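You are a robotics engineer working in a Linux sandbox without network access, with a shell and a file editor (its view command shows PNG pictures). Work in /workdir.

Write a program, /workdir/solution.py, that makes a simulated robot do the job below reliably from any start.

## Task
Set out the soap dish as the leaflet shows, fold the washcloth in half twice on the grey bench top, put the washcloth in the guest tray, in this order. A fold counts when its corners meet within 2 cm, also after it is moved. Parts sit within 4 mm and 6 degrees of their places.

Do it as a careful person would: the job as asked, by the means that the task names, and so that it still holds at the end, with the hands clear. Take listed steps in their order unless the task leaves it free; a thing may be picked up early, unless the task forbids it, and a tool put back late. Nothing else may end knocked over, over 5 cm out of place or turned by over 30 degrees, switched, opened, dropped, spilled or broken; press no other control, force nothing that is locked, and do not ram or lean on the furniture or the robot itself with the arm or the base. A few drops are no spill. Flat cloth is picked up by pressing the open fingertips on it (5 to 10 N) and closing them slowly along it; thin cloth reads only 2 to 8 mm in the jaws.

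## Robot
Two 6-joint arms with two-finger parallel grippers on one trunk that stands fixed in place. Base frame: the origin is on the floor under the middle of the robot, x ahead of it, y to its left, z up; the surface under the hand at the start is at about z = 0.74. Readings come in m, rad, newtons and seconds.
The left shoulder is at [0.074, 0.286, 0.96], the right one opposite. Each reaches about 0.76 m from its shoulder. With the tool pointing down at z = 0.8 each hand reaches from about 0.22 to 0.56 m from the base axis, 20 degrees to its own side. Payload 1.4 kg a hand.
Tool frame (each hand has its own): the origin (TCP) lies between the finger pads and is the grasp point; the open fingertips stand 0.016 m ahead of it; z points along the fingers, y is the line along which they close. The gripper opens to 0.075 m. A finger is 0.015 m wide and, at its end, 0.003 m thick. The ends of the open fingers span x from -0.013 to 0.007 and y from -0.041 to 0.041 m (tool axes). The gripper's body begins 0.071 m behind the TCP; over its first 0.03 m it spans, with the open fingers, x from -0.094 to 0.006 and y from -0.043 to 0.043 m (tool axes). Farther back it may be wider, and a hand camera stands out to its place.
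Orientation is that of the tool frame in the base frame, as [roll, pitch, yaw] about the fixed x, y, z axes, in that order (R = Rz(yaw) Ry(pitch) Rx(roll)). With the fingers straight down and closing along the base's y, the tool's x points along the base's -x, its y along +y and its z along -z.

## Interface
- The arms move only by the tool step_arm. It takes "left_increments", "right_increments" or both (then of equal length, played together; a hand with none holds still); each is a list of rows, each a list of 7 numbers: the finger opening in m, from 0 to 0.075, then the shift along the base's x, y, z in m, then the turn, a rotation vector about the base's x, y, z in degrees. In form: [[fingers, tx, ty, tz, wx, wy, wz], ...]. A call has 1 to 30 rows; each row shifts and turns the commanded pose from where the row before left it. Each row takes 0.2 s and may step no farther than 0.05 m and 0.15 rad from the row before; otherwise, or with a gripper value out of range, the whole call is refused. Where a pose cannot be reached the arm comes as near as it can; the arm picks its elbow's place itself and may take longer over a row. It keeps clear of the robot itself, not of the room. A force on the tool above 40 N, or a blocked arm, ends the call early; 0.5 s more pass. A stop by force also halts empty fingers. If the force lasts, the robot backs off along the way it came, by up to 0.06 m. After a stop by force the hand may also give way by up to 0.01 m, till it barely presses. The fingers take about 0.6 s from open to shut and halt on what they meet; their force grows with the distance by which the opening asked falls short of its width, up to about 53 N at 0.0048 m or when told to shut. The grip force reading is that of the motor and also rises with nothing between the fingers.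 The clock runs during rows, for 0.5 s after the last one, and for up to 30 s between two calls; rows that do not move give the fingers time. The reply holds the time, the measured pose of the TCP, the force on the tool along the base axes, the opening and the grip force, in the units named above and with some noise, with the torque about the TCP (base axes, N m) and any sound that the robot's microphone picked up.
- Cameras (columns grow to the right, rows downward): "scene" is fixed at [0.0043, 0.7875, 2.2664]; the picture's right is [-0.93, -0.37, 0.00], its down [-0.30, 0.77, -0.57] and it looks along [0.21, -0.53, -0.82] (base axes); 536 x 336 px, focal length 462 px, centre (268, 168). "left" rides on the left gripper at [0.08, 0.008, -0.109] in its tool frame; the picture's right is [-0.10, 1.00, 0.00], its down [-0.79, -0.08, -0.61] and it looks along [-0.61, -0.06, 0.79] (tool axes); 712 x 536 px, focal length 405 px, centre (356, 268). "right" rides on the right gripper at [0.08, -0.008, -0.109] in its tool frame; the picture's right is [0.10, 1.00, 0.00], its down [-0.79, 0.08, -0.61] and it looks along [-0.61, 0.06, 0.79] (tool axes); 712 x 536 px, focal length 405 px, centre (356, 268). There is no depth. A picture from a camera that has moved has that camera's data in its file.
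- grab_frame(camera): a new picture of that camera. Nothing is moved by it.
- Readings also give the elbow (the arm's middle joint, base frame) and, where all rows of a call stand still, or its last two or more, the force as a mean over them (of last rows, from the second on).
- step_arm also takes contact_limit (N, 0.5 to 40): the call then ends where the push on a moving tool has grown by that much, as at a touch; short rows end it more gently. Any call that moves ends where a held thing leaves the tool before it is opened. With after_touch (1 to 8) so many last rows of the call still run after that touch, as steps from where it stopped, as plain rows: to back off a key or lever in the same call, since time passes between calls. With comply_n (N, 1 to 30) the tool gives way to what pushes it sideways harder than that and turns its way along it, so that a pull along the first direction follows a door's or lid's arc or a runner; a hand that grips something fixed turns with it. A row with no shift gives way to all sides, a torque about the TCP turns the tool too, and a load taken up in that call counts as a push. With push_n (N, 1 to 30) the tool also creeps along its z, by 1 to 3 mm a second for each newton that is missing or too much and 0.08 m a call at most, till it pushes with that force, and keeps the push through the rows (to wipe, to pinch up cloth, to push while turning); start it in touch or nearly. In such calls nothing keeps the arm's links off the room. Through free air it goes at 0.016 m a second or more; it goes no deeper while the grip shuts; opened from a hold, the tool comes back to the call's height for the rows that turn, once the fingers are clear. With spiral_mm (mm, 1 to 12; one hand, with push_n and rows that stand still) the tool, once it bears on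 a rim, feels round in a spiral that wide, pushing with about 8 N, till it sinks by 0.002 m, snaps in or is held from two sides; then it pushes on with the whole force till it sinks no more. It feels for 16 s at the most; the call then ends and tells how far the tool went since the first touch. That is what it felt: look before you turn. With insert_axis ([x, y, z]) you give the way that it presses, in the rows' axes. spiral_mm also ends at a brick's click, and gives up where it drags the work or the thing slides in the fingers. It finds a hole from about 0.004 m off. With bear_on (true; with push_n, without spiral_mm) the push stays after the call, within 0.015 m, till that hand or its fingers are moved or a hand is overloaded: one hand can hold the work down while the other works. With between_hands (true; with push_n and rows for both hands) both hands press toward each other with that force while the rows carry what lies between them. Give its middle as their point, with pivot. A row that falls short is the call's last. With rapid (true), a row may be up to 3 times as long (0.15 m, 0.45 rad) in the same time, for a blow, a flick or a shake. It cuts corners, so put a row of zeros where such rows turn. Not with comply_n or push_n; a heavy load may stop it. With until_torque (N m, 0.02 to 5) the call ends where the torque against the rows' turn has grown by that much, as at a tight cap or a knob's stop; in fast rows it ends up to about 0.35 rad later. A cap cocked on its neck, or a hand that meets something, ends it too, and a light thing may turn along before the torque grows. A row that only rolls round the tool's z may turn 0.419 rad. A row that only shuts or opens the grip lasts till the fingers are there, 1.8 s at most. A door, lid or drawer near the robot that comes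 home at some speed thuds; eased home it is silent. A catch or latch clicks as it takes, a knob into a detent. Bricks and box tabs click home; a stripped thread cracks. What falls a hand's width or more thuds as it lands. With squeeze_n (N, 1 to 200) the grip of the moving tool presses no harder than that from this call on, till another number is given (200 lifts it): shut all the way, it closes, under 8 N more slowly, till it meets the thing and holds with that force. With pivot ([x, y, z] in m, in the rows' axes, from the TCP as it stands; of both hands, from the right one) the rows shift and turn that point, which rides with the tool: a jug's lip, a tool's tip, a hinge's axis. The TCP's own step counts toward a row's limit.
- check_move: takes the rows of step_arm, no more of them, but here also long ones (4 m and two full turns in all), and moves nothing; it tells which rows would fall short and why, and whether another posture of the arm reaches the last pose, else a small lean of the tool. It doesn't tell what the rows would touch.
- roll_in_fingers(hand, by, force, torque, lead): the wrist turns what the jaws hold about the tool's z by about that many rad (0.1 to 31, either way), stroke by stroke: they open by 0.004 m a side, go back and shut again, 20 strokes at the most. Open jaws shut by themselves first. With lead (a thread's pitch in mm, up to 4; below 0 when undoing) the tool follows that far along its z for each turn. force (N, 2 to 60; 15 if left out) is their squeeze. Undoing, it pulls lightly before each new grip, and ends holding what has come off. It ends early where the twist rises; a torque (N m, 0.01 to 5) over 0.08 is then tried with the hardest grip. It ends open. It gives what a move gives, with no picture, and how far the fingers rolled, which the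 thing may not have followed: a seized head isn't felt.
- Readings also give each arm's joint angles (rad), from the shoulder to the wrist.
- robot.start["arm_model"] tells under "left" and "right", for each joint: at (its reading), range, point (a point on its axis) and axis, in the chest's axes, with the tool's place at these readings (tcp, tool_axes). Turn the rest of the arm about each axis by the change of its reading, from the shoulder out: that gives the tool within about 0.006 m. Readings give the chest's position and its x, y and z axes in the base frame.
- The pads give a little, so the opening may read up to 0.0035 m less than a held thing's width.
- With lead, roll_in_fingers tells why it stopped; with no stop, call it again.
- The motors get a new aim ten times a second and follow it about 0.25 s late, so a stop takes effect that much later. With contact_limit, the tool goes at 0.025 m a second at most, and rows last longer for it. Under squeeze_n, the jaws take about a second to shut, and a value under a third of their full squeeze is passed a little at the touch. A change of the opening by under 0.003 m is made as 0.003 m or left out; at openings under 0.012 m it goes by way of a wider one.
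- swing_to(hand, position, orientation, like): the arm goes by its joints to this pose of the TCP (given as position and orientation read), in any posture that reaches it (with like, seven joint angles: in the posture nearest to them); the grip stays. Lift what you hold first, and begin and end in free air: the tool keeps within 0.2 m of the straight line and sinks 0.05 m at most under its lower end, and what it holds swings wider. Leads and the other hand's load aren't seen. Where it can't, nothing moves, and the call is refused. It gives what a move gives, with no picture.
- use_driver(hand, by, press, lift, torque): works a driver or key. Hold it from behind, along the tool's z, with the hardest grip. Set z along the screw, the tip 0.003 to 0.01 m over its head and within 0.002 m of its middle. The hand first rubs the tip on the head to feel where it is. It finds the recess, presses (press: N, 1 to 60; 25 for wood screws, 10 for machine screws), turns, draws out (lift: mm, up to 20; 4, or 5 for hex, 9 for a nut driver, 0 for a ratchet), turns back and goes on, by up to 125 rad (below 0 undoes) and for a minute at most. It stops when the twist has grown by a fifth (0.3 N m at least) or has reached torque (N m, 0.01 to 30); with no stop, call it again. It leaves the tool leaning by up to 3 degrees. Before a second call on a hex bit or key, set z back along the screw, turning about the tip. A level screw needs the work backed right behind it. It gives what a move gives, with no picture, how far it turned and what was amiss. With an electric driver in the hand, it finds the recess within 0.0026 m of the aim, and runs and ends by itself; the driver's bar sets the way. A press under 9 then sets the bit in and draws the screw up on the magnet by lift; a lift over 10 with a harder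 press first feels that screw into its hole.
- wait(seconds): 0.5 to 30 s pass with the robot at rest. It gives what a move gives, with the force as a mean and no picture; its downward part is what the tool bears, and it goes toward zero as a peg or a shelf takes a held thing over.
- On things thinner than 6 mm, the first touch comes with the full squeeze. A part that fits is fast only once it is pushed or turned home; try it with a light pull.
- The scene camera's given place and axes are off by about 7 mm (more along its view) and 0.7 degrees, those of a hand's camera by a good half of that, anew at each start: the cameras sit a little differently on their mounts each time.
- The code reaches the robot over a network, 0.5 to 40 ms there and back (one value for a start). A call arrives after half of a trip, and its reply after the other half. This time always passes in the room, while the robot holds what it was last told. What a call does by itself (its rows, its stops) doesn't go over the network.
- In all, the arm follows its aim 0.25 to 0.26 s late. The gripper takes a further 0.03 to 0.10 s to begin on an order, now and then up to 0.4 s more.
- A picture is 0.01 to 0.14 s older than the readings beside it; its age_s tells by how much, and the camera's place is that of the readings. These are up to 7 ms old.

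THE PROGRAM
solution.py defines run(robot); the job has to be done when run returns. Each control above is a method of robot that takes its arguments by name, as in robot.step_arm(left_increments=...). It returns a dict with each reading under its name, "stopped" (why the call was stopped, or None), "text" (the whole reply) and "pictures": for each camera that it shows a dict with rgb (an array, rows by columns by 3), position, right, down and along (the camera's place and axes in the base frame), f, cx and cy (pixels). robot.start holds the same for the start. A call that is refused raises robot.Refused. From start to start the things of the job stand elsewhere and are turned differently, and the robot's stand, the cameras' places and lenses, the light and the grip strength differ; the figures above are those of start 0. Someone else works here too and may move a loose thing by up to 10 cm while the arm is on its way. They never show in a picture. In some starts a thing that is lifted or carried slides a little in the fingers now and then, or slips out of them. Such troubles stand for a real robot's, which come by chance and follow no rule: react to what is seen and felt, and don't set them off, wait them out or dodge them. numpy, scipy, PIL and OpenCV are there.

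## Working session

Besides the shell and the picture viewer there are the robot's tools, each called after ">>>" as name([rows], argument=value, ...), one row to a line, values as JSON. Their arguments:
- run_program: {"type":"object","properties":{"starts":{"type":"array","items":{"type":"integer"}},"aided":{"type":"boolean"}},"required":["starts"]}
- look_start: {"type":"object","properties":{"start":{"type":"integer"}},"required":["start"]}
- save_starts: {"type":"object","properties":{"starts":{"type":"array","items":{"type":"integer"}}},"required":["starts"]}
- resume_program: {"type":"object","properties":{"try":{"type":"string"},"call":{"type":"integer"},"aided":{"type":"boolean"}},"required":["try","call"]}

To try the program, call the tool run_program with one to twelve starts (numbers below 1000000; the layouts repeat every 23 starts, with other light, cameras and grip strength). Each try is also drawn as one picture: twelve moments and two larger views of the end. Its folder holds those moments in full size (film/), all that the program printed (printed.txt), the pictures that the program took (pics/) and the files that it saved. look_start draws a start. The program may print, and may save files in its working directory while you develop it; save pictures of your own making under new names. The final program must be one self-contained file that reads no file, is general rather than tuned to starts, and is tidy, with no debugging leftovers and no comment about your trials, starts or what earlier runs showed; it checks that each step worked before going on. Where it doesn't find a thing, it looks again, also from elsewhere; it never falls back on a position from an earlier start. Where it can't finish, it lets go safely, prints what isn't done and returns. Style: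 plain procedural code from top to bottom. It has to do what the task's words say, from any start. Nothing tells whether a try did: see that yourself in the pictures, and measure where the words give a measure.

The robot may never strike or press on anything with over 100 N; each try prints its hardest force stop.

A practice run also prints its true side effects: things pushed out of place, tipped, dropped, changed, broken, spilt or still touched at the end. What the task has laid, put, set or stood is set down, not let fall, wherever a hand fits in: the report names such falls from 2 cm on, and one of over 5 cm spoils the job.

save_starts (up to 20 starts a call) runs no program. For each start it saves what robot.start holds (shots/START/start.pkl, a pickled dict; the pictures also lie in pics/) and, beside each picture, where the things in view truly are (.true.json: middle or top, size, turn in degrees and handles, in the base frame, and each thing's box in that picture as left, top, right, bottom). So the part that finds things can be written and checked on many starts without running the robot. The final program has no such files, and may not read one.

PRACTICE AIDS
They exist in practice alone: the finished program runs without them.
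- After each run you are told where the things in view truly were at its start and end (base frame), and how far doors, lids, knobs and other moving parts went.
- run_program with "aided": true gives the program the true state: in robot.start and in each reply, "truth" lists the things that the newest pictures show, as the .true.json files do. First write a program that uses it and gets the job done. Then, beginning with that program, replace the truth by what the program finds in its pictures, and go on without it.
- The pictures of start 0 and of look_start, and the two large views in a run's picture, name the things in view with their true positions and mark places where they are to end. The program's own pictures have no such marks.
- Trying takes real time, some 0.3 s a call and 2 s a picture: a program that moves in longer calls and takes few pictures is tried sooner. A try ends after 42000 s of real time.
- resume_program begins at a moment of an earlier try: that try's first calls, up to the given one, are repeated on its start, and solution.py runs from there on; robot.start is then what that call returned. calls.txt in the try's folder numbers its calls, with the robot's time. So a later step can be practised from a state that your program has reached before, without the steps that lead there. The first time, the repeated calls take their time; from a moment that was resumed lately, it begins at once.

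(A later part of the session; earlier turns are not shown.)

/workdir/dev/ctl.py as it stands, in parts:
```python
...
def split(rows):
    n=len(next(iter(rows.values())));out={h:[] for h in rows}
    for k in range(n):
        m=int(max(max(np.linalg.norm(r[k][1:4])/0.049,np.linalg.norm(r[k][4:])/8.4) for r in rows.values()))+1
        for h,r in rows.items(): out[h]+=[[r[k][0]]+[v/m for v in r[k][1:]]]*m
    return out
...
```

```bash
cd /workdir && for s in 3 5 7 9 10 11 2 4 13 15 16 18; do echo "== $s"; grep -E "lies dish|low corner|pushed|seated dish|corner \[" runs/018_start$s/dbg.txt | python3 -c "
import sys,re
L=sys.stdin.read().split('\n')
f=lambda s: re.sub(r' +',' ',re.sub(r'(\d\.\d)\d*',r'\1',s))
for i,l in enumerate(L):
    if 'low corner' in l: print(f(L[i-1]).replace('lies dish',''),'| low',f(l).split('corner')[1],'->',f(L[i+1]).split('dish')[1].split('] [')[0][:24], f(L[i+1]).split('TRUE')[-1][:17])
    if 'seated dish' in l: print('     seated',f(l).split('TRUE')[-1])
"; done; sed -n '/^286 /,/^292 /p;/^330 /,/^337 /p' runs/018_start7/force.txt
```

```text
== 3
[132]  [-2.4 -4.8 10.5] [-8.8 6.9 0.5] TRUE [1.3 2.6 0. ] yaw 0.0 tilt 11 | low  [44.1 23.7 0.3 ] ->  [1.0 0.1 9.8  [-1.7 -0.7 1. ] 
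     seated  [-1.4 0.3 0. ] yaw 0.0 tilt 0
== 5
[143]  [-3.8 -3.7 9.8] [-6.9 5.9 0.2] TRUE [-4.3 -2.8 1. ] yaw -1.0 tilt 9 | low  [43.1 24.9 1.4] ->  [1.2 0.4 8.2  [1.9 1.6 1. ] ya
     seated  [1.1 0.4 0. ] yaw 0.0 tilt 0
[191]  [-4.3 -4.7 9.7] [-8.6 5.9 0.1] TRUE [-3.3 -2.6 0. ] yaw -1.0 tilt 11 | low  [42.5 23.6 0.4 ] ->  [-3.1 -2.3 8.8  [-2.8 -0.4 0. ] 
     seated  [-4.2 1.3 0. ] yaw 0.0 tilt 5
[231]  [-3.2 -4.2 9.5] [-8.1 4.7 -0.4] TRUE [-5.1 -4. 3. ] yaw -1.0 tilt 10 | low  [44.1 23.8 1.5 ] ->  [1.1 1.5 8.4  [-0.3 2.2 4. ] y
     seated  [-0.8 0. 0. ] yaw -1.0 tilt 0
== 7
[173]  [-4.2 -5.7 10.4] [-8.0 5.0 -0.1] TRUE [ 0.6 -3.6 0. ] yaw 0.0 tilt 10 | low  [42.9 22.5 2.2] ->  [-3.9 -4.9 10.1  [ 1.6 -3.5 0. ] 
     seated  [ 0.3 -0.6 0. ] yaw 0.0 tilt 8
[236]  [-6.1 -3.5 11.0] [-12.3 4.9 -1.6] TRUE [-4.6 -1. 0. ] yaw -3.0 tilt 15 | low  [41.7 22.9 0.8] ->  [-6.7 -3.6 11.0  [-4.6 -1. 0. ] y
     seated  [-5.6 -2.1 8. ] yaw -2.0 tilt 0
[289]  [-5.4 -3.2 8.4 ] [-7.5 4.7 0.5] TRUE [-3.6 -1.9 1. ] yaw 0.0 tilt 9 | low  [41.5 25.6 0.6] ->  [-4.8 -2.0 8.1  [-2.7 -0.9 1. ] 
     seated  [-3.6 -1.9 8. ] yaw 0.0 tilt 0
[333]  [-4.6 -3.5 9.0] [-7.8 6.1 -0.3] TRUE [-2.6 -1.8 0. ] yaw -1.0 tilt 10 | low  [42.5 24.5 0.0] ->  [-3.9 -2.5 8.7  [-1.7 -0.8 0. ] 
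     seated  [-2.6 -1.8 8. ] yaw -1.0 tilt 0
     seated  [ 0.1 -20.7 8. ] yaw 1.0 tilt 0
== 9
[138]  [-2.9 5.9 9.7] [8.6 5.9 0.5] TRUE [-3.6 4.2 1. ] yaw 1.0 tilt 10 | low  [ 44.2 -21.9 0.5] ->  [ 1.1 -0.1 8.1  [ 0.8 -1.4 1. ] 
     seated  [ 0.3 -0.5 0. ] yaw 0.0 tilt 0
     seated  [ 0.3 -0.5 0. ] yaw 0.0 tilt 0
     seated  [ 0.3 -0.5 0. ] yaw 0.0 tilt 0
== 10
[120]  [-6.3 -4.8 10.8] [-7.2 5.3 -0.0] TRUE [-10.8 -5.6 4. ] yaw 0.0 tilt 9 | low  [40.8 23.5 2.8] ->  [ 2.8 0.7 12.6  [-1.9 -0.1 9. ] 
     seated  [-1. 0.2 0. ] yaw 0.0 tilt 0
== 11
[131]  [-3.5 -4.1 9.0 ] [-8.0 5.9 0.0] TRUE [-3.1 -3. 0. ] yaw -1.0 tilt 10 | low  [43.4 24.2 0.0 ] ->  [-0.1 0.6 8.6  [0.7 2.2 1. ] ya
     seated  [0.7 1.2 0. ] yaw -1.0 tilt 0
== 2
[126]  [-3.3 -4.1 9.6] [-7.6 4.6 0.2] TRUE [3.3 2.8 2. ] yaw 0.0 tilt 9 | low  [43.7 24.5 2.0 ] ->  [-0.7 -1.8 8.7  [-0.3 1.1 2. ] y
     seated  [-1.2 0.6 0. ] yaw 1.0 tilt 0
== 4
[127]  [-4.3 -5.1 10.4 ] [-8.1 4.4 -0.2] TRUE [-7. -4.4 5. ] yaw 0.0 tilt 10 | low  [43.0 23.0 2.6] ->  [ 1.4 1.7 10.0  [-2. 0.8 7. ] ya
     seated  [-1.8 -0.2 0. ] yaw -1.0 tilt 5
[168]  [-3.0 -5.6 9.7] [-7.7 4.3 0.0] TRUE [-3.9 -4.7 3. ] yaw 0.0 tilt 9 | low  [44.1 22.8 2.2] ->  [-1.5 -4.1 9.5  [-1.2 -3.1 3. ] 
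     seated  [-2.1 -3.3 8. ] yaw 0.0 tilt 0
[210]  [-2.2 -2.9 7.5] [-7.1 4.5 0.5] TRUE [-3.3 -2.6 2. ] yaw 1.0 tilt 9 | low  [44.6 26.0 0.1] ->  [-2.3 -2.5 7.5  [-3.3 -2.6 2. ] 
     seated  [-3.1 -3.5 8. ] yaw 1.0 tilt 0
[255]  [-5.2 -2.6 9.1] [-7.5 5.4 -0.1] TRUE [-5.5 -2. 1. ] yaw -1.0 tilt 9 | low  [41.9 25.6 0.8] ->  [0.8 0.3 7.9  [-0. 1.2 2. ] ya
     seated  [-0.8 0. 0. ] yaw -1.0 tilt 0
     seated  [-0.6 -1. 0. ] yaw 0.0 tilt 0
== 13
[128]  [-3.8 -5.2 10.5] [-9.5 6.0 0.2] TRUE [8.9 5. 1. ] yaw -1.0 tilt 10 | low  [43.0 23.1 0.7] ->  [ 2.4 0.3 11.9  [ 2.5 -1.4 5. ] 
     seated  [ 2.7 -0. 0. ] yaw -1.0 tilt 5
[177]  [-3.1 -5.3 8.2] [-9.6 5.5 -0.2] TRUE [ 1.1 -1.3 2. ] yaw 0.0 tilt 11 | low  [44.0 22.6 -1.1] ->  [-1.9 -0.7 8.1  [-0.3 1.5 3. ] y
     seated  [-1.2 -0.5 0. ] yaw 0.0 tilt 0
== 15
[115]  [-4.0 -4.0 9.3] [-8.9 5.3 -0.2] TRUE [3.3 2.1 0. ] yaw 0.0 tilt 10 | low  [43.1 24.0 0.4] ->  [-1.9 -2.2 9.2  [0.8 0.7 1. ] ya
     seated  [1.3 2.6 8. ] yaw 1.0 tilt 0
[155]  [-2.6 -2.8 9.5] [-7.9 3.4 -0.1] TRUE [-2. -1.6 3. ] yaw 0.0 tilt 9 | low  [44.7 25.5 2.6] ->  [-2.3 -2.8 9.7  [-2. -1.6 3. ] y
     seated  [-1.7 -0.7 0. ] yaw 0.0 tilt 5
[195]  [-4.7 -3.0 8.9] [-8.3 4.7 0.0] TRUE [-4.2 -2.1 1. ] yaw 0.0 tilt 9 | low  [42.4 25.4 0.8] ->  [0.3 0.3 9.2  [1.1 1.6 3. ] ya
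     seated  [-0.2 1. 0. ] yaw 0.0 tilt 0
== 16
[135]  [-4.6 -4.0 10.9] [-8.1 5.3 0.2] TRUE [-2.8 -2. 3. ] yaw -1.0 tilt 10 | low  [42.3 24.5 2.4] ->  [-0.1 0.3 10.2  [1.9 2.4 4. ] ya
     seated  [0. 0.2 0. ] yaw 0.0 tilt 0
     seated  [0. 0.2 0. ] yaw 0.0 tilt 0
[296]  [-6.7 -5.5 10.3] [-7.9 5.5 0.5] TRUE [-5.7 -4.2 1. ] yaw 0.0 tilt 9 | low  [40.0 23.2 1.7] ->  [-2.4 -0.0 9.5  [-1.1 1.2 2. ] y
     seated  [-1. 0.2 0. ] yaw 0.0 tilt 5
[336]  [-4.0 -4.6 10.1] [-8.3 4.7 0.2] TRUE [-3.8 -3. 1. ] yaw 0.0 tilt 10 | low  [43.0 23.9 1.9] ->  [-1.1 0.2 10.0  [-0.1 1.2 2. ] y
     seated  [-1.1 1.2 0. ] yaw 0.0 tilt 5
[385]  [-5.5 -4.6 12.0] [-7.9 5.2 -0.3] TRUE [-3.8 -3. 2. ] yaw -2.0 tilt 11 | low  [41.7 23.4 3.6] ->  [-0.5 0.2 10.3  [0.9 2.3 2. ] ya
     seated  [0. 0.2 0. ] yaw 0.0 tilt 0
[422]  [-4.5 -4.4 11.8] [-8.2 4.7 0.3] TRUE [-2.8 -3. 1. ] yaw -2.0 tilt 11 | low  [42.4 24.2 3.8] ->  [ 0.2 0.5 10.6  [1.9 2.4 1. ] ya
     seated  [0. 0.2 0. ] yaw 0.0 tilt 0
== 18
[177]  [-5.6 -3.8 9.3] [-8.4 4.4 -0.3] TRUE [-4.9 -1.6 1. ] yaw -1.0 tilt 10 | low  [41.7 24.2 1.3] ->  [-1.3 -0.2 9.4  [-0.6 1. 2. ] ya
     seated  [-0.1 0.2 0. ] yaw -1.0 tilt 5
[223]  [-4.2 -3.3 11.0] [-8.2 5.2 -0.1] TRUE [-3.5 -1.9 2. ] yaw -1.0 tilt 10 | low  [42.9 24.8 2.5] ->  [ 0.8 0.6 10.3  [1.1 2.1 2. ] ya
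     seated  [-0.1 0.2 0. ] yaw 0.0 tilt 0
     seated  [-0.4 -1.2 0. ] yaw 0.0 tilt 0
[490]  [-3.2 -3.9 10.7] [-8.9 5.0 0.4] TRUE [-3. -2.8 3. ] yaw 0.0 tilt 9 | low  [43.6 24.6 1.9] ->  [-2.3 -1.8 9.9  [-2.1 -2.3 3. ] 
     seated  [-2.1 -2.3 0. ] yaw 1.0 tilt 10
     seated  [-1.8 -0.9 0. ] yaw 1.0 tilt 9
[710]  [-4.3 -4.7 10.7] [-8.2 4.9 0.2] TRUE [-3.8 -3.3 2. ] yaw 0.0 tilt 9 | low  [42.6 23.8 2.5] ->  [ 0.3 0.3 10.5  [1.6 1.2 3. ] ya
     seated  [0.8 0.7 0. ] yaw 0.0 tilt 0
286 420.9 ('r', [-1.0, -1.0, 0.0], [0.55, 0.27, 2.47, 0.29, 1.66, -0.93], 0.0573)
287 421.6 ('r', [-1.0, -1.0, 2.0], [0.55, 0.27, 2.47, 0.29, 1.66, -0.93], 0.0573)
288 422.3 ('r', [1.0, -1.0, 1.0], [0.55, 0.27, 2.47, 0.29, 1.66, -0.93], 0.0573)
290 423.3 ('r', [-1.0, -2.0, 4.0], [0.55, 0.27, 2.47, 0.29, 1.65, -0.93], 0.0573)
291 424.0 ('r', [-1.0, -2.0, 4.0], [0.55, 0.27, 2.47, 0.29, 1.65, -0.93], 0.0573)
293 425.6 ('r', [0.0, -1.0, 4.0], [0.55, 0.27, 2.46, 0.29, 1.63, -0.93], 0.0748)
294 427.3 ('r', [-0.0, 0.0, -2.0], [0.55, 0.1, 2.39, 0.52, 1.6, -0.93], 0.075)
295 432.1 ('r', [0.0, 1.0, 1.0], [0.4, 0.55, 1.77, 1.18, 1.64, -0.16], 0.075)
296 432.9 ('r', [1.0, 1.0, 1.0], [0.4, 0.55, 1.77, 1.18, 1.64, -0.16], 0.075)
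298 438.1 ('r', [0.0, 0.0, 1.0], [0.35, 0.0, 2.39, 0.69, 1.62, 0.56], 0.075)
299 438.8 ('r', [-0.0, 0.0, 3.0], [0.35, 0.0, 2.39, 0.69, 1.62, 0.56], 0.075)
301 446.5 ('r', [-0.0, -0.0, 2.0], [0.42, 0.14, 2.35, 0.58, 1.5, -1.05], 0.075)
302 447.2 ('r', [0.0, 0.0, 2.0], [0.42, 0.14, 2.35, 0.58, 1.5, -1.05], 0.075)
304 448.8 ('r', [0.0, -2.0, 2.0], [0.44, 0.22, 2.36, 0.51, 1.5, -1.02], 0.075)
305 449.7 ('r', [-0.0, 0.0, 2.0], [0.44, 0.23, 2.36, 0.51, 1.49, -1.03], 0.075)
306 450.6 ('r', [2.0, -0.0, -1.0], [0.44, 0.22, 2.36, 0.51, 1.49, -1.03], 0.075)
307 451.3 ('r', [3.0, 0.0, -2.0], [0.44, 0.22, 2.36, 0.51, 1.49, -1.03], 0.075)
309 452.9 ('r', [0.0, -1.0, 3.0], [0.44, 0.3, 2.38, 0.41, 1.5, -1.02], 0.075)
310 455.8 ('r', [0.0, 0.0, 4.0], [0.44, 0.3, 2.38, 0.41, 1.5, -1.02], 0.0573)
311 457.3 ('r', [-1.0, -0.0, -3.0], [0.44, 0.21, 2.34, 0.54, 1.5, -1.02], 0.0573)
312 458.0 ('r', [-0.0, 0.0, -2.0], [0.44, 0.21, 2.34, 0.54, 1.5, -1.02], 0.0573)
314 459.4 ('r', [2.0, 0.0, -2.0], [0.44, 0.19, 2.34, 0.56, 1.49, -1.0], 0.0573)
315 460.2 ('r', [2.0, 0.0, -1.0], [0.44, 0.19, 2.34, 0.57, 1.49, -1.0], 0.0573)
317 462.4 ('r', [0.0, -1.0, 2.0], [0.46, 0.26, 2.37, 0.48, 1.5, -1.0], 0.0573)
318 463.3 ('r', [3.0, 0.0, -1.0], [0.46, 0.24, 2.37, 0.48, 1.49, -0.99], 0.0573)
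319 464.2 ('r', [-0.0, 0.0, 2.0], [0.46, 0.25, 2.37, 0.47, 1.49, -1.0], 0.0573)
320 464.9 ('r', [0.0, -0.0, 2.0], [0.46, 0.25, 2.37, 0.47, 1.49, -1.0], 0.0573)
322 466.1 ('r', [0.0, 0.0, 1.0], [0.56, 0.26, 2.44, 0.35, 1.67, -0.9], 0.0573)
323 467.0 ('r', [3.0, 1.0, -1.0], [0.56, 0.25, 2.44, 0.34, 1.68, -0.9], 0.0573)
324 467.9 ('r', [3.0, 1.0, -1.0], [0.56, 0.24, 2.44, 0.34, 1.68, -0.9], 0.0573)
325 468.7 ('r', [2.0, 1.0, -2.0], [0.56, 0.24, 2.44, 0.34, 1.68, -0.9], 0.0573)
327 469.6 ('r', [-0.0, -1.0, 4.0], [0.56, 0.28, 2.44, 0.31, 1.68, -0.9], 0.0573)
328 470.6 ('r', [-2.0, -2.0, 5.0], [0.57, 0.29, 2.44, 0.31, 1.69, -0.9], 0.0573)
329 471.5 ('r', [-3.0, -2.0, 4.0], [0.57, 0.29, 2.44, 0.31, 1.69, -0.9], 0.0573)
330 472.4 ('r', [-1.0, -2.0, 7.0], [0.57, 0.29, 2.44, 0.31, 1.69, -0.9], 0.0573)
330 472.4 ('r', [-1.0, -2.0, 7.0], [0.57, 0.29, 2.44, 0.31, 1.69, -0.9], 0.0573)
331 473.3 ('r', [-2.0, -1.0, 4.0], [0.57, 0.29, 2.44, 0.31, 1.68, -0.9], 0.0573)
331 473.3 ('r', [-2.0, -1.0, 4.0], [0.57, 0.29, 2.44, 0.31, 1.68, -0.9], 0.0573)
332 474.0 ('r', [-2.0, -1.0, 6.0], [0.57, 0.29, 2.44, 0.31, 1.68, -0.9], 0.0573)
332 474.0 ('r', [-2.0, -1.0, 6.0], [0.57, 0.29, 2.44, 0.31, 1.68, -0.9], 0.0573)
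334 475.0 ('r', [0.0, -2.0, 5.0], [0.56, 0.29, 2.44, 0.31, 1.67, -0.89], 0.0573)
334 475.0 ('r', [0.0, -2.0, 5.0], [0.56, 0.29, 2.44, 0.31, 1.67, -0.89], 0.0573)
335 475.7 ('r', [-1.0, -1.0, 4.0], [0.56, 0.29, 2.44, 0.31, 1.67, -0.89], 0.0573)
335 475.7 ('r', [-1.0, -1.0, 4.0], [0.56, 0.29, 2.44, 0.31, 1.67, -0.89], 0.0573)
337 477.3 ('r', [-1.0, -1.0, 2.0], [0.56, 0.29, 2.44, 0.31, 1.65, -0.89], 0.0748)
337 477.3 ('r', [-1.0, -1.0, 2.0], [0.56, 0.29, 2.44, 0.31, 1.65, -0.89], 0.0748)
338 479.1 ('r', [0.0, 0.0, -1.0], [0.57, 0.11, 2.37, 0.55, 1.63, -0.88], 0.075)
339 483.6 ('r', [0.0, -0.0, 1.0], [0.4, 0.56, 1.77, 1.18, 1.64, -0.16], 0.075)
340 484.3 ('r', [-1.0, -0.0, 2.0], [0.4, 0.56, 1.77, 1.17, 1.64, -0.16], 0.075)
342 489.5 ('r', [-1.0, 0.0, 1.0], [0.35, 0.0, 2.38, 0.69, 1.62, 0.56], 0.075)
343 490.2 ('r', [-1.0, -0.0, 1.0], [0.35, 0.0, 2.38, 0.69, 1.62, 0.56], 0.075)
345 491.9 ('l', [0.0, 1.0, -0.0], [-0.35, -0.12, 1.89, 1.37, 1.6, 0.04], 0.075)
346 496.3 ('r', [0.0, 0.0, -2.0], [-0.32, -0.14, 1.88, 1.3, 1.58, 0.02], 0.075)
347 501.7 ('l', [1.0, 0.0, 1.0], [0.18, 1.03, 0.96, 1.07, 1.52, -0.36], 0.067)
348 502.4 ('l', [1.0, -1.0, 2.0], [0.18, 1.03, 0.96, 1.07, 1.52, -0.36], 0.067)
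350 504.0 ('l', [0.0, 1.0, 2.0], [0.19, 1.06, 0.98, 1.02, 1.52, -0.36], 0.067)
351 504.7 ('l', [0.0, 1.0, 1.0], [0.19, 1.06, 0.98, 1.02, 1.52, -0.35], 0.067)
352 505.4 ('l', [1.0, 0.0, 1.0], [0.19, 1.06, 0.98, 1.02, 1.52, -0.35], 0.067)
354 506.9 ('l', [0.0, -1.0, 2.0], [0.19, 1.09, 1.02, 0.95, 1.52, -0.36], 0.067)
355 509.8 ('l', [0.0, 1.0, 4.0], [0.19, 1.09, 1.02, 0.95, 1.52, -0.36], 0.0465)
356 511.4 ('l', [-1.0, 1.0, -2.0], [0.19, 1.06, 0.97, 1.04, 1.52, -0.36], 0.0465)
357 512.1 ('l', [-1.0, 1.0, -2.0], [0.19, 1.06, 0.97, 1.04, 1.52, -0.36], 0.0465)
359 517.5 ('l', [0.0, -0.0, 2.0], [0.98, 0.67, 1.68, 0.67, 1.57, -0.04], 0.0465)
360 518.2 ('l', [-0.0, 1.0, 1.0], [0.98, 0.67, 1.68, 0.67, 1.57, -0.04], 0.0465)
362 520.5 ('l', [0.0, -0.0, 4.0], [0.98, 0.73, 1.71, 0.6, 1.57, -0.04], 0.0465)
363 522.4 ('l', [0.0, -0.0, 1.0], [0.98, 0.74, 1.71, 0.58, 1.57, -0.04], 0.075)
364 524.2 ('l', [1.0, 1.0, -2.0], [0.98, 0.65, 1.65, 0.73, 1.57, -0.04], 0.075)
365 530.6 ('l', [3.0, 0.0, 2.0], [-0.34, -0.12, 1.88, 1.36, 1.6, 0.05], 0.075)
366 537.1 ('r', [-2.0, -3.0, 1.0], [0.98, 0.36, 1.85, 0.89, 1.5, -1.11], 0.0672)
367 538.9 ('r', [0.0, 0.0, 2.0], [0.98, 0.45, 1.96, 0.7, 1.5, -1.11], 0.0672)
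368 539.6 ('r', [0.0, 0.0, 1.0], [0.98, 0.45, 1.96, 0.7, 1.5, -1.11], 0.0672)
370 541.3 ('r', [1.0, 0.0, 1.0], [0.99, 0.52, 1.97, 0.61, 1.5, -1.09], 0.0672)
371 542.2 ('r', [-0.0, -1.0, 1.0], [0.99, 0.52, 1.97, 0.6, 1.48, -1.1], 0.0672)
372 543.2 ('r', [2.0, 2.0, -0.0], [0.99, 0.52, 1.97, 0.6, 1.49, -1.1], 0.0672)
373 544.1 ('r', [1.0, 2.0, -1.0], [0.99, 0.52, 1.97, 0.6, 1.49, -1.1], 0.0672)
374 544.8 ('r', [3.0, 2.0, -1.0], [0.99, 0.52, 1.97, 0.6, 1.49, -1.1], 0.0672)
376 546.3 ('r', [1.0, -0.0, 2.0], [1.0, 0.58, 1.98, 0.54, 1.49, -1.1], 0.0672)
377 547.2 ('r', [0.0, 1.0, -1.0], [1.0, 0.58, 1.98, 0.54, 1.49, -1.1], 0.0672)
378 550.4 ('r', [2.0, 3.0, -0.0], [1.0, 0.57, 1.99, 0.53, 1.5, -1.1], 0.0466)
379 551.9 ('r', [0.0, -0.0, -3.0], [1.0, 0.5, 1.95, 0.64, 1.5, -1.1], 0.0466)
380 552.6 ('r', [1.0, -1.0, -2.0], [1.0, 0.5, 1.95, 0.64, 1.5, -1.1], 0.0466)
382 557.3 ('r', [-0.0, 1.0, 1.0], [0.44, 0.15, 2.33, 0.61, 1.49, -1.0], 0.0466)
383 558.0 ('r', [0.0, 0.0, 1.0], [0.44, 0.15, 2.34, 0.61, 1.49, -1.0], 0.0466)
385 560.0 ('r', [-0.0, 0.0, 1.0], [0.44, 0.2, 2.34, 0.56, 1.5, -1.01], 0.0466)
386 560.9 ('r', [0.0, 0.0, 0.0], [0.44, 0.2, 2.34, 0.56, 1.5, -1.01], 0.0466)
387 561.6 ('r', [-0.0, -0.0, -0.0], [0.44, 0.2, 2.34, 0.56, 1.5, -1.01], 0.0466)
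389 563.0 ('r', [-0.0, 2.0, 1.0], [0.44, 0.24, 2.35, 0.51, 1.51, -1.01], 0.0466)
390 563.9 ('r', [0.0, 0.0, 2.0], [0.44, 0.24, 2.35, 0.5, 1.51, -1.01], 0.0466)
391 564.6 ('r', [-1.0, 1.0, 2.0], [0.44, 0.24, 2.35, 0.5, 1.51, -1.01], 0.0466)
393 565.6 ('r', [0.0, 1.0, 2.0], [0.44, 0.25, 2.35, 0.49, 1.51, -1.01], 0.0466)
394 566.5 ('r', [0.0, 1.0, 0.0], [0.44, 0.25, 2.35, 0.5, 1.5, -1.01], 0.0466)
395 567.4 ('r', [-1.0, 0.0, 2.0], [0.44, 0.28, 2.35, 0.48, 1.5, -1.01], 0.0466)
396 568.4 ('r', [-0.0, 1.0, 4.0], [0.44, 0.28, 2.35, 0.48, 1.5, -1.01], 0.0466)
397 569.3 ('r', [-1.0, 0.0, 3.0], [0.44, 0.28, 2.35, 0.47, 1.5, -1.01], 0.0466)
398 570.0 ('r', [-2.0, 1.0, 3.0], [0.44, 0.28, 2.35, 0.47, 1.5, -1.01], 0.0466)
400 571.6 ('r', [-0.0, 1.0, 2.0], [0.44, 0.29, 2.35, 0.45, 1.5, -1.01], 0.0745)
401 573.3 ('r', [0.0, 0.0, -2.0], [0.44, 0.13, 2.27, 0.66, 1.5, -1.02], 0.0745)
402 577.7 ('r', [-1.0, 0.0, 1.0], [0.4, 0.56, 1.75, 1.19, 1.65, -0.16], 0.0745)
403 578.4 ('r', [-0.0, -1.0, 1.0], [0.4, 0.56, 1.75, 1.19, 1.65, -0.16], 0.0745)
405 584.0 ('r', [0.0, 0.0, 2.0], [0.39, -0.09, 2.45, 0.65, 1.67, 0.61], 0.0745)
406 584.7 ('r', [1.0, 0.0, 1.0], [0.39, -0.09, 2.45, 0.65, 1.67, 0.61], 0.0745)
408 590.4 ('r', [-1.0, 1.0, 2.0], [0.39, 0.56, 1.75, 1.17, 1.64, -0.17], 0.0745)
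409 591.1 ('r', [-0.0, 1.0, 2.0], [0.39, 0.56, 1.75, 1.17, 1.64, -0.17], 0.0745)
411 596.0 ('r', [0.0, 1.0, 2.0], [0.36, -0.0, 2.39, 0.7, 1.62, 0.56], 0.0745)
412 596.7 ('r', [0.0, 1.0, 2.0], [0.36, -0.0, 2.39, 0.7, 1.62, 0.56], 0.0745)
414 600.0 ('r', [-2.0, 0.0, 0.0], [0.24, 0.4, 1.98, 1.0, 1.51, 0.27], 0.0745)
415 600.8 ('r', [-2.0, -0.0, 0.0], [0.24, 0.4, 1.98, 1.0, 1.51, 0.27], 0.0745)
417 604.8 ('r', [-0.0, 1.0, -2.0], [-0.32, -0.14, 1.87, 1.31, 1.58, 0.02], 0.0745)
418 609.2 ('l', [-2.0, 2.0, -1.0], [0.64, 0.35, 1.67, 1.41, 1.64, -0.24], 0.075)
419 609.9 ('l', [-2.0, 2.0, -1.0], [0.64, 0.35, 1.67, 1.41, 1.64, -0.24], 0.075)
421 613.3 ('l', [-3.0, -0.0, -0.0], [0.05, 0.4, 1.33, 1.4, 1.59, -0.02], 0.075)
422 614.0 ('l', [-3.0, 0.0, -2.0], [0.05, 0.4, 1.33, 1.4, 1.59, -0.02], 0.075)
424 617.0 ('l', [-4.0, 3.0, -2.0], [0.58, 0.46, 1.17, 1.33, 1.65, 0.25], 0.075)
425 617.8 ('l', [-3.0, 3.0, -2.0], [0.58, 0.46, 1.17, 1.33, 1.65, 0.25], 0.075)
427 622.2 ('l', [3.0, 0.0, 1.0], [-0.33, -0.12, 1.88, 1.36, 1.6, 0.03], 0.075)
428 626.8 ('r', [-2.0, -2.0, -0.0], [0.71, 0.43, 1.56, 1.46, 1.64, -0.2], 0.0745)
429 627.5 ('r', [-2.0, -2.0, -1.0], [0.71, 0.43, 1.56, 1.46, 1.64, -0.2], 0.0745)
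< truncated lines 197-257 >
...6, 0.68, 1.09, 1.41, 1.75], 0.0646)
522 781.7 ('r', [7.0, 2.0, -0.0], [0.4, 1.25, 0.68, 1.08, 1.42, 1.75], 0.0646)
523 782.6 ('r', [5.0, 2.0, -1.0], [0.4, 1.25, 0.68, 1.08, 1.42, 1.75], 0.0646)
524 783.6 ('r', [4.0, 1.0, -1.0], [0.4, 1.25, 0.68, 1.08, 1.42, 1.75], 0.0646)
525 784.3 ('r', [4.0, 1.0, -1.0], [0.4, 1.25, 0.68, 1.08, 1.42, 1.75], 0.0646)
526 785.0 ('r', [5.0, 1.0, -1.0], [0.4, 1.25, 0.68, 1.08, 1.42, 1.75], 0.0646)
528 786.4 ('r', [-2.0, -1.0, 1.0], [0.4, 1.27, 0.71, 1.04, 1.42, 1.76], 0.0646)
529 787.4 ('r', [-0.0, -0.0, 0.0], [0.4, 1.27, 0.71, 1.04, 1.42, 1.76], 0.0646)
530 788.3 ('r', [1.0, 0.0, 0.0], [0.4, 1.27, 0.71, 1.02, 1.41, 1.76], 0.0646)
531 789.2 ('r', [1.0, -0.0, -1.0], [0.4, 1.27, 0.73, 1.02, 1.41, 1.77], 0.0646)
532 790.1 ('r', [3.0, 1.0, -2.0], [0.4, 1.27, 0.73, 1.02, 1.41, 1.76], 0.0646)
533 791.0 ('r', [1.0, -0.0, -1.0], [0.4, 1.27, 0.73, 1.02, 1.41, 1.76], 0.0646)
534 794.1 ('r', [5.0, 3.0, 0.0], [0.4, 1.27, 0.73, 1.02, 1.41, 1.76], 0.0428)
535 795.7 ('r', [1.0, 1.0, -3.0], [0.4, 1.24, 0.7, 1.08, 1.41, 1.76], 0.0428)
536 796.4 ('r', [-0.0, 0.0, -2.0], [0.4, 1.24, 0.7, 1.09, 1.41, 1.76], 0.0428)
538 803.1 ('r', [2.0, 1.0, -1.0], [0.56, 0.42, 1.86, 0.96, 1.66, -0.39], 0.0428)
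539 806.6 ('r', [-0.0, 0.0, 0.0], [0.6, 0.35, 2.11, 0.84, 1.72, -0.82], 0.0428)
540 807.4 ('r', [0.0, -2.0, 1.0], [0.6, 0.35, 2.11, 0.84, 1.72, -0.82], 0.0428)
542 809.5 ('l', [1.0, -0.0, 1.0], [-0.35, -0.12, 1.89, 1.36, 1.59, 0.03], 0.075)
543 811.2 ('l', [-0.0, 0.0, -2.0], [-0.34, -0.16, 1.7, 1.52, 1.6, 0.04], 0.075)
544 812.8 ('r', [-0.0, 1.0, 1.0], [0.6, 0.35, 2.12, 0.84, 1.72, -0.83], 0.0747)
545 814.5 ('r', [-0.0, 0.0, -2.0], [0.6, 0.25, 2.01, 1.04, 1.72, -0.83], 0.0747)
546 815.2 ('l', [0.0, -0.0, -2.0], [-0.34, -0.16, 1.7, 1.52, 1.6, 0.04], 0.075)
547 821.0 ('r', [0.0, 0.0, -3.0], [-0.33, -0.13, 1.87, 1.32, 1.58, 0.02], 0.0747)
549 821.7 ('l', [1.0, -0.0, -1.0], [-0.35, -0.16, 1.7, 1.52, 1.6, 0.04], 0.075)
550 823.8 ('l', [0.0, -0.0, 3.0], [-0.35, -0.09, 1.87, 1.37, 1.59, 0.03], 0.075)
552 828.1 ('l', [-3.0, 2.0, -1.0], [0.55, 0.39, 1.46, 1.45, 1.59, -0.04], 0.0)
553 828.8 ('l', [-3.0, 2.0, -2.0], [0.55, 0.39, 1.46, 1.45, 1.59, -0.04], 0.0)
555 833.0 ('l', [3.0, 0.0, 1.0], [-0.35, -0.11, 1.88, 1.36, 1.6, 0.04], 0.0)
556 838.0 ('r', [-3.0, -4.0, -2.0], [0.81, 0.46, 1.24, 1.45, 1.57, -0.02], 0.0)
557 838.8 ('r', [-3.0, -3.0, -2.0], [0.81, 0.46, 1.24, 1.45, 1.57, -0.02], 0.0)
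560 843.9 ('r', [1.0, -0.0, 1.0], [-0.33, -0.14, 1.88, 1.31, 1.58, 0.03], 0.0)
561 849.3 ('l', [-0.0, 0.0, 2.0], [0.39, 0.41, 2.04, 0.67, 1.46, -0.8], 0.03)
562 850.0 ('l', [0.0, 0.0, 2.0], [0.39, 0.41, 2.04, 0.67, 1.46, -0.8], 0.03)
564 854.1 ('r', [-2.0, -4.0, 0.0], [0.91, 0.59, 1.46, 1.04, 1.6, 0.59], 0.03)
565 854.8 ('r', [-3.0, -4.0, -1.0], [0.91, 0.59, 1.46, 1.04, 1.61, 0.6], 0.03)
566 855.5 ('r', [-2.0, -4.0, -0.0], [0.91, 0.59, 1.45, 1.04, 1.61, 0.6], 0.03)
567 856.2 ('r', [-4.0, -4.0, -1.0], [0.91, 0.59, 1.45, 1.04, 1.61, 0.6], 0.03)
569 857.1 ('l', [-1.0, 1.0, 2.0], [0.39, 0.42, 2.05, 0.65, 1.46, -0.8], 0.03) ('r', [-2.0, -4.0, -1.0], [0.91, 0.59, 1.45, 1.04, 1.61, 0.6], 0.03)
570 857.8 ('l', [1.0, 0.0, 2.0], [0.39, 0.46, 2.07, 0.6, 1.46, -0.8], 0.03) ('r', [-2.0, -3.0, 0.0], [0.91, 0.59, 1.45, 1.04, 1.61, 0.6], 0.03)
571 858.5 ('l', [0.0, 1.0, 1.0], [0.4, 0.49, 2.08, 0.56, 1.46, -0.8], 0.03) ('r', [-1.0, -1.0, 1.0], [0.91, 0.59, 1.45, 1.04, 1.61, 0.6], 0.03)
572 859.2 ('l', [0.0, -0.0, 2.0], [0.4, 0.52, 2.08, 0.53, 1.46, -0.8], 0.03) ('r', [-1.0, -2.0, -0.0], [0.91, 0.59, 1.45, 1.03, 1.61, 0.6], 0.03)
573 859.9 ('l', [-0.0, 0.0, 1.0], [0.4, 0.53, 2.08, 0.52, 1.46, -0.8], 0.03) ('r', [-1.0, -3.0, 0.0], [0.91, 0.6, 1.45, 1.03, 1.61, 0.6], 0.03)
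574 860.6 ('l', [1.0, 1.0, 2.0], [0.4, 0.54, 2.09, 0.5, 1.46, -0.8], 0.03) ('r', [-1.0, -4.0, 0.0], [0.92, 0.6, 1.45, 1.02, 1.61, 0.6], 0.03)
575 861.4 ('l', [0.0, 1.0, 2.0], [0.4, 0.54, 2.09, 0.49, 1.46, -0.8], 0.03) ('r', [-0.0, -2.0, 1.0], [0.92, 0.61, 1.45, 1.01, 1.61, 0.61], 0.03)
576 862.1 ('l', [-1.0, 1.0, 14.0], [0.4, 0.54, 2.09, 0.48, 1.46, -0.8], 0.03) ('r', [0.0, -0.0, 1.0], [0.92, 0.61, 1.46, 1.0, 1.61, 0.6], 0.03)
577 862.8 ('l', [-3.0, 1.0, 28.0], [0.4, 0.55, 2.08, 0.49, 1.46, -0.8], 0.03) ('r', [0.0, -1.0, 0.0], [0.92, 0.66, 1.48, 0.99, 1.62, 0.6], 0.03)
578 863.5 ('l', [-4.0, 1.0, 28.0], [0.4, 0.56, 2.08, 0.49, 1.46, -0.8], 0.03) ('r', [-0.0, 0.0, 1.0], [0.92, 0.67, 1.48, 0.98, 1.62, 0.61], 0.03)
579 864.4 ('l', [-5.0, 1.0, 39.0], [0.4, 0.57, 2.07, 0.52, 1.46, -0.79], 0.0298) ('r', [-0.0, -1.0, 2.0], [0.92, 0.68, 1.5, 0.96, 1.62, 0.6], 0.03)
580 865.2 ('l', [1.0, -2.0, 6.0], [0.4, 0.56, 2.05, 0.52, 1.46, -0.79], 0.0298) ('r', [0.0, 1.0, -0.0], [0.92, 0.69, 1.5, 0.96, 1.62, 0.6], 0.03)
581 872.9 ('l', [1.0, -0.0, 4.0], [0.4, 0.56, 2.05, 0.52, 1.46, -0.79], 0.0048) ('r', [1.0, 1.0, -1.0], [0.92, 0.69, 1.5, 0.96, 1.62, 0.6], 0.0)
582 873.6 ('l', [0.0, -0.0, 3.0], [0.4, 0.56, 2.05, 0.52, 1.46, -0.79], 0.0046) ('r', [0.0, 0.0, 1.0], [0.92, 0.69, 1.5, 0.96, 1.62, 0.6], 0.0)
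583 874.6 ('r', [2.0, 0.0, 1.0], [0.92, 0.68, 1.48, 0.99, 1.62, 0.6], 0.03)
584 875.7 ('r', [0.0, -0.0, -2.0], [0.92, 0.67, 1.47, 1.02, 1.62, 0.6], 0.03)
585 876.8 ('r', [-0.0, 1.0, -0.0], [0.92, 0.66, 1.44, 1.06, 1.62, 0.61], 0.03)
586 877.5 ('r', [1.0, 0.0, 1.0], [0.92, 0.66, 1.44, 1.06, 1.62, 0.61], 0.03)
587 878.2 ('r', [2.0, 0.0, 1.0], [0.92, 0.66, 1.44, 1.06, 1.62, 0.61], 0.03)
589 879.1 ('r', [0.0, 0.0, 0.0], [0.92, 0.66, 1.45, 1.05, 1.62, 0.61], 0.03)
590 880.5 ('r', [0.0, 0.0, 2.0], [0.92, 0.66, 1.46, 1.04, 1.62, 0.61], 0.03)
591 881.2 ('r', [1.0, 1.0, 2.0], [0.92, 0.66, 1.46, 1.04, 1.62, 0.61], 0.03)
592 881.9 ('r', [0.0, 1.0, 1.0], [0.92, 0.66, 1.46, 1.04, 1.62, 0.61], 0.03)
593 882.6 ('r', [0.0, 1.0, 0.0], [0.92, 0.66, 1.46, 1.04, 1.62, 0.61], 0.03)
594 883.4 ('r', [0.0, 1.0, 0.0], [0.93, 0.66, 1.46, 1.04, 1.62, 0.61], 0.03)
595 884.1 ('r', [0.0, -0.0, 1.0], [0.93, 0.66, 1.46, 1.04, 1.62, 0.61], 0.03)
596 884.9 ('r', [-0.0, -0.0, 2.0], [0.93, 0.67, 1.48, 1.02, 1.62, 0.61], 0.03)
597 885.6 ('r', [0.0, -2.0, 1.0], [0.93, 0.67, 1.48, 1.02, 1.62, 0.61], 0.03)
598 887.8 ('r', [-0.0, -0.0, 1.0], [0.93, 0.67, 1.48, 1.02, 1.62, 0.61], 0.0)
599 888.5 ('r', [-0.0, -0.0, 1.0], [0.93, 0.67, 1.48, 1.02, 1.62, 0.61], 0.0)
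600 889.6 ('r', [-0.0, -0.0, 0.0], [0.92, 0.67, 1.48, 1.03, 1.62, 0.61], 0.03)
601 890.8 ('r', [1.0, 0.0, -1.0], [0.93, 0.67, 1.46, 1.06, 1.62, 0.61], 0.03)
602 891.9 ('r', [-0.0, -2.0, -2.0], [0.93, 0.65, 1.42, 1.09, 1.62, 0.61], 0.03)
603 892.6 ('r', [0.0, -1.0, -2.0], [0.93, 0.65, 1.42, 1.09, 1.62, 0.61], 0.03)
605 893.4 ('r', [1.0, -1.0, -1.0], [0.93, 0.65, 1.42, 1.09, 1.62, 0.61], 0.03)
606 894.2 ('r', [0.0, -1.0, -0.0], [0.93, 0.65, 1.42, 1.09, 1.62, 0.61], 0.03)
607 894.9 ('r', [0.0, -1.0, -1.0], [0.93, 0.65, 1.42, 1.09, 1.62, 0.61], 0.03)
608 895.6 ('r', [1.0, -1.0, -2.0], [0.93, 0.65, 1.42, 1.09, 1.62, 0.61], 0.03)
609 896.3 ('r', [1.0, -1.0, -0.0], [0.93, 0.65, 1.42, 1.09, 1.62, 0.61], 0.03)
610 897.0 ('r', [0.0, -1.0, -1.0], [0.93, 0.65, 1.42, 1.09, 1.62, 0.61], 0.03)
611 897.8 ('r', [0.0, -1.0, -1.0], [0.93, 0.65, 1.42, 1.09, 1.62, 0.61], 0.03)
612 898.5 ('r', [0.0, -2.0, -2.0], [0.93, 0.65, 1.42, 1.09, 1.62, 0.61], 0.03)
613 900.6 ('r', [0.0, -2.0, -1.0], [0.94, 0.65, 1.42, 1.09, 1.62, 0.62], 0.0)
614 901.3 ('r', [1.0, -1.0, -1.0], [0.94, 0.65, 1.42, 1.09, 1.62, 0.62], 0.0)
615 902.6 ('l', [0.0, 0.0, 1.0], [0.4, 0.56, 2.05, 0.52, 1.46, -0.79], 0.0295) ('r', [1.0, -1.0, -0.0], [0.94, 0.65, 1.42, 1.09, 1.62, 0.62], 0.03)
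616 904.4 ('l', [-1.0, -0.0, -2.0], [0.38, 0.39, 2.02, 0.72, 1.46, -0.82], 0.0298) ('r', [1.0, -0.0, -2.0], [0.96, 0.62, 1.19, 1.31, 1.62, 0.63], 0.03)
617 909.8 ('r', [3.0, 1.0, 1.0], [-0.34, -0.15, 1.88, 1.31, 1.58, 0.01], 0.03)
618 913.6 ('l', [-3.0, 2.0, -2.0], [0.55, 0.39, 1.46, 1.46, 1.58, -0.05], 0.0)
619 914.3 ('l', [-3.0, 3.0, -2.0], [0.55, 0.39, 1.46, 1.46, 1.58, -0.05], 0.0)
621 918.5 ('l', [2.0, 0.0, 2.0], [-0.35, -0.1, 1.87, 1.37, 1.6, 0.04], 0.0)
622 923.5 ('r', [-3.0, -3.0, -1.0], [0.81, 0.46, 1.24, 1.45, 1.57, -0.01], 0.0)
623 924.2 ('r', [-2.0, -3.0, -2.0], [0.81, 0.46, 1.24, 1.45, 1.57, -0.01], 0.0)
626 929.4 ('r', [1.0, -0.0, 1.0], [-0.33, -0.13, 1.88, 1.32, 1.58, 0.03], 0.0)
627 934.8 ('l', [-0.0, 0.0, 2.0], [0.38, 0.4, 2.04, 0.68, 1.46, -0.84], 0.03)
628 935.5 ('l', [-0.0, 0.0, 1.0], [0.38, 0.4, 2.04, 0.68, 1.46, -0.84], 0.03)
630 941.5 ('r', [0.0, 0.0, 1.0], [0.68, 0.81, 1.34, 0.87, 1.46, -0.73], 0.03)
631 942.2 ('r', [0.0, -0.0, 1.0], [0.68, 0.81, 1.34, 0.87, 1.46, -0.73], 0.03)
633 944.1 ('l', [-1.0, 1.0, 1.0], [0.39, 0.54, 2.08, 0.49, 1.46, -0.8], 0.03) ('r', [0.0, -1.0, 4.0], [0.69, 0.89, 1.38, 0.78, 1.44, -0.92], 0.03)
634 945.1 ('l', [-1.0, 0.0, -1.0], [0.39, 0.54, 2.06, 0.49, 1.45, -0.79], 0.03) ('r', [-4.0, -4.0, 6.0], [0.69, 0.89, 1.38, 0.77, 1.44, -0.93], 0.0301)
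635 946.0 ('l', [2.0, -1.0, -1.0], [0.39, 0.54, 2.07, 0.49, 1.46, -0.79], 0.03) ('r', [-3.0, -5.0, 5.0], [0.69, 0.9, 1.38, 0.77, 1.44, -0.94], 0.0301)
636 947.0 ('l', [1.0, -0.0, -2.0], [0.39, 0.54, 2.07, 0.5, 1.46, -0.79], 0.03) ('r', [1.0, -1.0, 7.0], [0.69, 0.9, 1.38, 0.77, 1.44, -0.94], 0.03)
637 947.9 ('r', [0.0, -2.0, 7.0], [0.69, 0.9, 1.38, 0.77, 1.44, -0.93], 0.03)
638 949.2 ('l', [0.0, 0.0, 7.0], [0.39, 0.55, 2.08, 0.48, 1.46, -0.79], 0.03) ('r', [0.0, -1.0, 9.0], [0.69, 0.9, 1.38, 0.76, 1.44, -0.93], 0.03)
639 949.9 ('l', [0.0, 0.0, 16.0], [0.39, 0.55, 2.08, 0.48, 1.46, -0.79], 0.03) ('r', [-1.0, -2.0, 14.0], [0.69, 0.9, 1.38, 0.76, 1.44, -0.93], 0.0298)
640 950.6 ('l', [-0.0, 1.0, 16.0], [0.39, 0.55, 2.08, 0.48, 1.46, -0.79], 0.03) ('r', [-2.0, -3.0, 15.0], [0.69, 0.9, 1.38, 0.76, 1.44, -0.93], 0.03)
641 952.4 ('l', [0.0, 0.0, 5.0], [0.39, 0.55, 2.08, 0.47, 1.46, -0.79], 0.0208) ('r', [0.0, -1.0, 5.0], [0.69, 0.9, 1.38, 0.78, 1.44, -0.93], 0.0211)
642 953.6 ('l', [-0.0, 0.0, 10.0], [0.39, 0.55, 2.08, 0.48, 1.46, -0.79], 0.0295) ('r', [-1.0, -2.0, 10.0], [0.69, 0.9, 1.39, 0.76, 1.44, -0.93], 0.0301)
643 954.4 ('l', [-0.0, 1.0, 9.0], [0.39, 0.55, 2.08, 0.48, 1.46, -0.79], 0.0295) ('r', [-1.0, -1.0, 10.0], [0.69, 0.9, 1.39, 0.76, 1.44, -0.93], 0.0301)
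644 961.5 ('l', [-2.0, 0.0, 14.0], [0.39, 0.55, 2.08, 0.48, 1.46, -0.79], 0.005) ('r', [-1.0, -1.0, 11.0], [0.69, 0.9, 1.39, 0.77, 1.43, -0.93], 0.0065)
645 963.0 ('l', [-0.0, 0.0, -2.0], [0.39, 0.49, 2.07, 0.54, 1.46, -0.79], 0.0045) ('r', [-1.0, -0.0, -2.0], [0.69, 0.88, 1.37, 0.8, 1.44, -0.93], 0.0063)
646 967.4 ('l', [-2.0, 1.0, -1.0], [0.38, 0.24, 1.25, 1.49, 1.53, -0.23], 0.0042) ('r', [3.0, 2.0, 2.0], [0.72, 0.5, 0.86, 1.5, 1.6, 0.08], 0.0061)
647 970.2 ('l', [3.0, -2.0, 2.0], [0.37, 0.19, 1.32, 1.51, 1.47, -0.84], 0.0039) ('r', [3.0, 4.0, 3.0], [0.71, 0.45, 0.96, 1.5, 1.49, -0.51], 0.0061)
648 972.8 ('l', [3.0, -1.0, 2.0], [0.56, -0.22, 1.76, 1.51, 1.48, -0.66], 0.0039) ('r', [1.0, 3.0, 1.0], [0.99, 0.15, 1.39, 1.44, 1.53, -0.25], 0.0061)
650 979.5 ('l', [-6.0, 2.0, 1.0], [0.28, 0.98, 1.23, 0.92, 1.46, -0.95], 0.004) ('r', [-6.0, -3.0, 1.0], [0.54, 1.13, 0.92, 0.96, 1.47, -0.7], 0.0061)
652 981.7 ('l', [-5.0, 1.0, 2.0], [0.28, 0.98, 1.23, 0.93, 1.46, -0.96], 0.03) ('r', [0.0, 0.0, 0.0], [0.54, 1.13, 0.92, 0.96, 1.47, -0.7], 0.0301)
653 983.4 ('l', [-2.0, 0.0, -1.0], [0.26, 0.88, 1.2, 1.07, 1.46, -0.98], 0.03) ('r', [-1.0, 0.0, -2.0], [0.52, 1.02, 0.9, 1.09, 1.47, -0.72], 0.0301)
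654 989.0 ('r', [3.0, -0.0, 2.0], [-0.33, -0.13, 1.87, 1.32, 1.58, 0.02], 0.0301)
655 992.8 ('l', [4.0, -2.0, 0.0], [0.55, 0.4, 1.45, 1.47, 1.59, -0.05], 0.0)
656 993.5 ('l', [3.0, -1.0, 0.0], [0.55, 0.4, 1.45, 1.47, 1.59, -0.05], 0.0)
658 997.7 ('l', [3.0, -0.0, 1.0], [-0.34, -0.11, 1.88, 1.37, 1.6, 0.03], 0.0)
659 1002.7 ('r', [-2.0, -2.0, -1.0], [0.82, 0.46, 1.24, 1.45, 1.57, -0.02], 0.0)
660 1003.4 ('r', [-2.0, -1.0, -1.0], [0.82, 0.46, 1.24, 1.45, 1.57, -0.02], 0.0)
663 1008.5 ('r', [3.0, 0.0, 2.0], [-0.33, -0.13, 1.88, 1.31, 1.59, 0.02], 0.0)
664 1014.3 ('l', [-0.0, 1.0, 2.0], [0.26, 0.8, 1.38, 0.97, 1.44, -1.04], 0.03)
665 1015.0 ('l', [0.0, 0.0, 0.0], [0.26, 0.8, 1.38, 0.97, 1.44, -1.04], 0.03)
667 1021.7 ('r', [-4.0, -3.0, -1.0], [0.53, 1.02, 0.87, 1.24, 1.4, -1.57], 0.03)
668 1023.0 ('r', [-2.0, -2.0, 0.0], [0.53, 1.05, 0.87, 1.2, 1.4, -1.57], 0.03)
669 1023.7 ('r', [-4.0, -1.0, 0.0], [0.53, 1.05, 0.87, 1.2, 1.4, -1.57], 0.03)
671 1025.7 ('l', [0.0, -1.0, 2.0], [0.27, 0.9, 1.41, 0.84, 1.44, -1.02], 0.03) ('r', [0.0, -0.0, 2.0], [0.53, 1.12, 0.96, 1.06, 1.4, -1.55], 0.03)
672 1026.6 ('l', [-3.0, 2.0, 1.0], [0.28, 0.9, 1.4, 0.83, 1.44, -1.02], 0.03) ('r', [-5.0, -4.0, 1.0], [0.53, 1.14, 0.92, 1.09, 1.4, -1.55], 0.03)
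673 1027.5 ('l', [-4.0, 2.0, 1.0], [0.28, 0.9, 1.4, 0.83, 1.44, -1.02], 0.03) ('r', [5.0, 2.0, 2.0], [0.53, 1.14, 0.92, 1.08, 1.4, -1.55], 0.03)
674 1028.4 ('r', [6.0, 3.0, 0.0], [0.53, 1.13, 0.94, 1.06, 1.4, -1.55], 0.03)
675 1029.5 ('l', [-2.0, 1.0, 4.0], [0.28, 0.91, 1.4, 0.83, 1.44, -1.02], 0.03) ('r', [-2.0, -3.0, 6.0], [0.53, 1.13, 0.95, 1.06, 1.4, -1.55], 0.03)
676 1030.2 ('l', [0.0, 0.0, 10.0], [0.28, 0.91, 1.4, 0.82, 1.44, -1.02], 0.0298) ('r', [0.0, -1.0, 12.0], [0.53, 1.13, 0.95, 1.05, 1.4, -1.55], 0.0298)
677 1031.0 ('l', [-0.0, 2.0, 13.0], [0.28, 0.91, 1.4, 0.82, 1.44, -1.02], 0.0298) ('r', [3.0, 0.0, 15.0], [0.53, 1.13, 0.96, 1.05, 1.4, -1.55], 0.0298)
678 1038.1 ('l', [-1.0, 2.0, 15.0], [0.28, 0.91, 1.4, 0.83, 1.43, -1.02], 0.0073) ('r', [-2.0, -4.0, 12.0], [0.53, 1.13, 0.96, 1.05, 1.4, -1.55], 0.0065)
679 1039.6 ('l', [-1.0, 0.0, -1.0], [0.27, 0.88, 1.39, 0.87, 1.44, -1.02], 0.007) ('r', [-0.0, -1.0, -2.0], [0.54, 1.11, 0.94, 1.09, 1.4, -1.56], 0.0063)
680 1045.1 ('l', [3.0, -1.0, 1.0], [0.38, 0.25, 1.25, 1.49, 1.54, -0.23], 0.0069) ('r', [3.0, 3.0, 3.0], [0.72, 0.47, 0.92, 1.5, 1.57, 0.07], 0.0042)
681 1048.0 ('l', [4.0, -3.0, 3.0], [0.37, 0.19, 1.32, 1.51, 1.47, -0.83], 0.0067) ('r', [4.0, 4.0, 2.0], [0.71, 0.45, 0.98, 1.49, 1.49, -0.5], 0.0042)
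682 1050.5 ('l', [2.0, 0.0, 2.0], [0.57, -0.21, 1.74, 1.51, 1.48, -0.65], 0.0067) ('r', [3.0, 3.0, 2.0], [0.98, 0.14, 1.41, 1.42, 1.53, -0.25], 0.0042)
684 1057.2 ('l', [-5.0, 1.0, 1.0], [0.27, 0.98, 1.23, 0.92, 1.45, -0.96], 0.0067) ('r', [-6.0, -3.0, 0.0], [0.54, 1.13, 0.91, 0.96, 1.46, -0.7], 0.0042)
686 1063.6 ('l', [-5.0, 0.0, 0.0], [0.27, 0.99, 1.22, 0.92, 1.45, -0.97], 0.0297) ('r', [-1.0, -0.0, 1.0], [0.54, 1.13, 0.91, 0.96, 1.46, -0.69], 0.0301)
687 1065.3 ('l', [-0.0, -0.0, -2.0], [0.25, 0.89, 1.18, 1.08, 1.45, -1.0], 0.0297) ('r', [1.0, -0.0, -2.0], [0.53, 1.03, 0.89, 1.09, 1.46, -0.72], 0.0301)
688 1070.9 ('r', [2.0, 0.0, 1.0], [-0.32, -0.14, 1.89, 1.31, 1.58, 0.02], 0.0301)
689 1074.7 ('l', [4.0, -2.0, 0.0], [0.55, 0.39, 1.46, 1.47, 1.59, -0.05], 0.0)
690 1075.5 ('l', [3.0, -2.0, 1.0], [0.55, 0.39, 1.46, 1.47, 1.59, -0.05], 0.0)
692 1079.7 ('l', [2.0, 0.0, 1.0], [-0.34, -0.11, 1.87, 1.38, 1.6, 0.03], 0.0)
693 1084.7 ('r', [-2.0, -4.0, -1.0], [0.81, 0.46, 1.24, 1.45, 1.57, -0.02], 0.0)
694 1085.4 ('r', [-2.0, -3.0, -2.0], [0.81, 0.46, 1.24, 1.45, 1.57, -0.02], 0.0)
```

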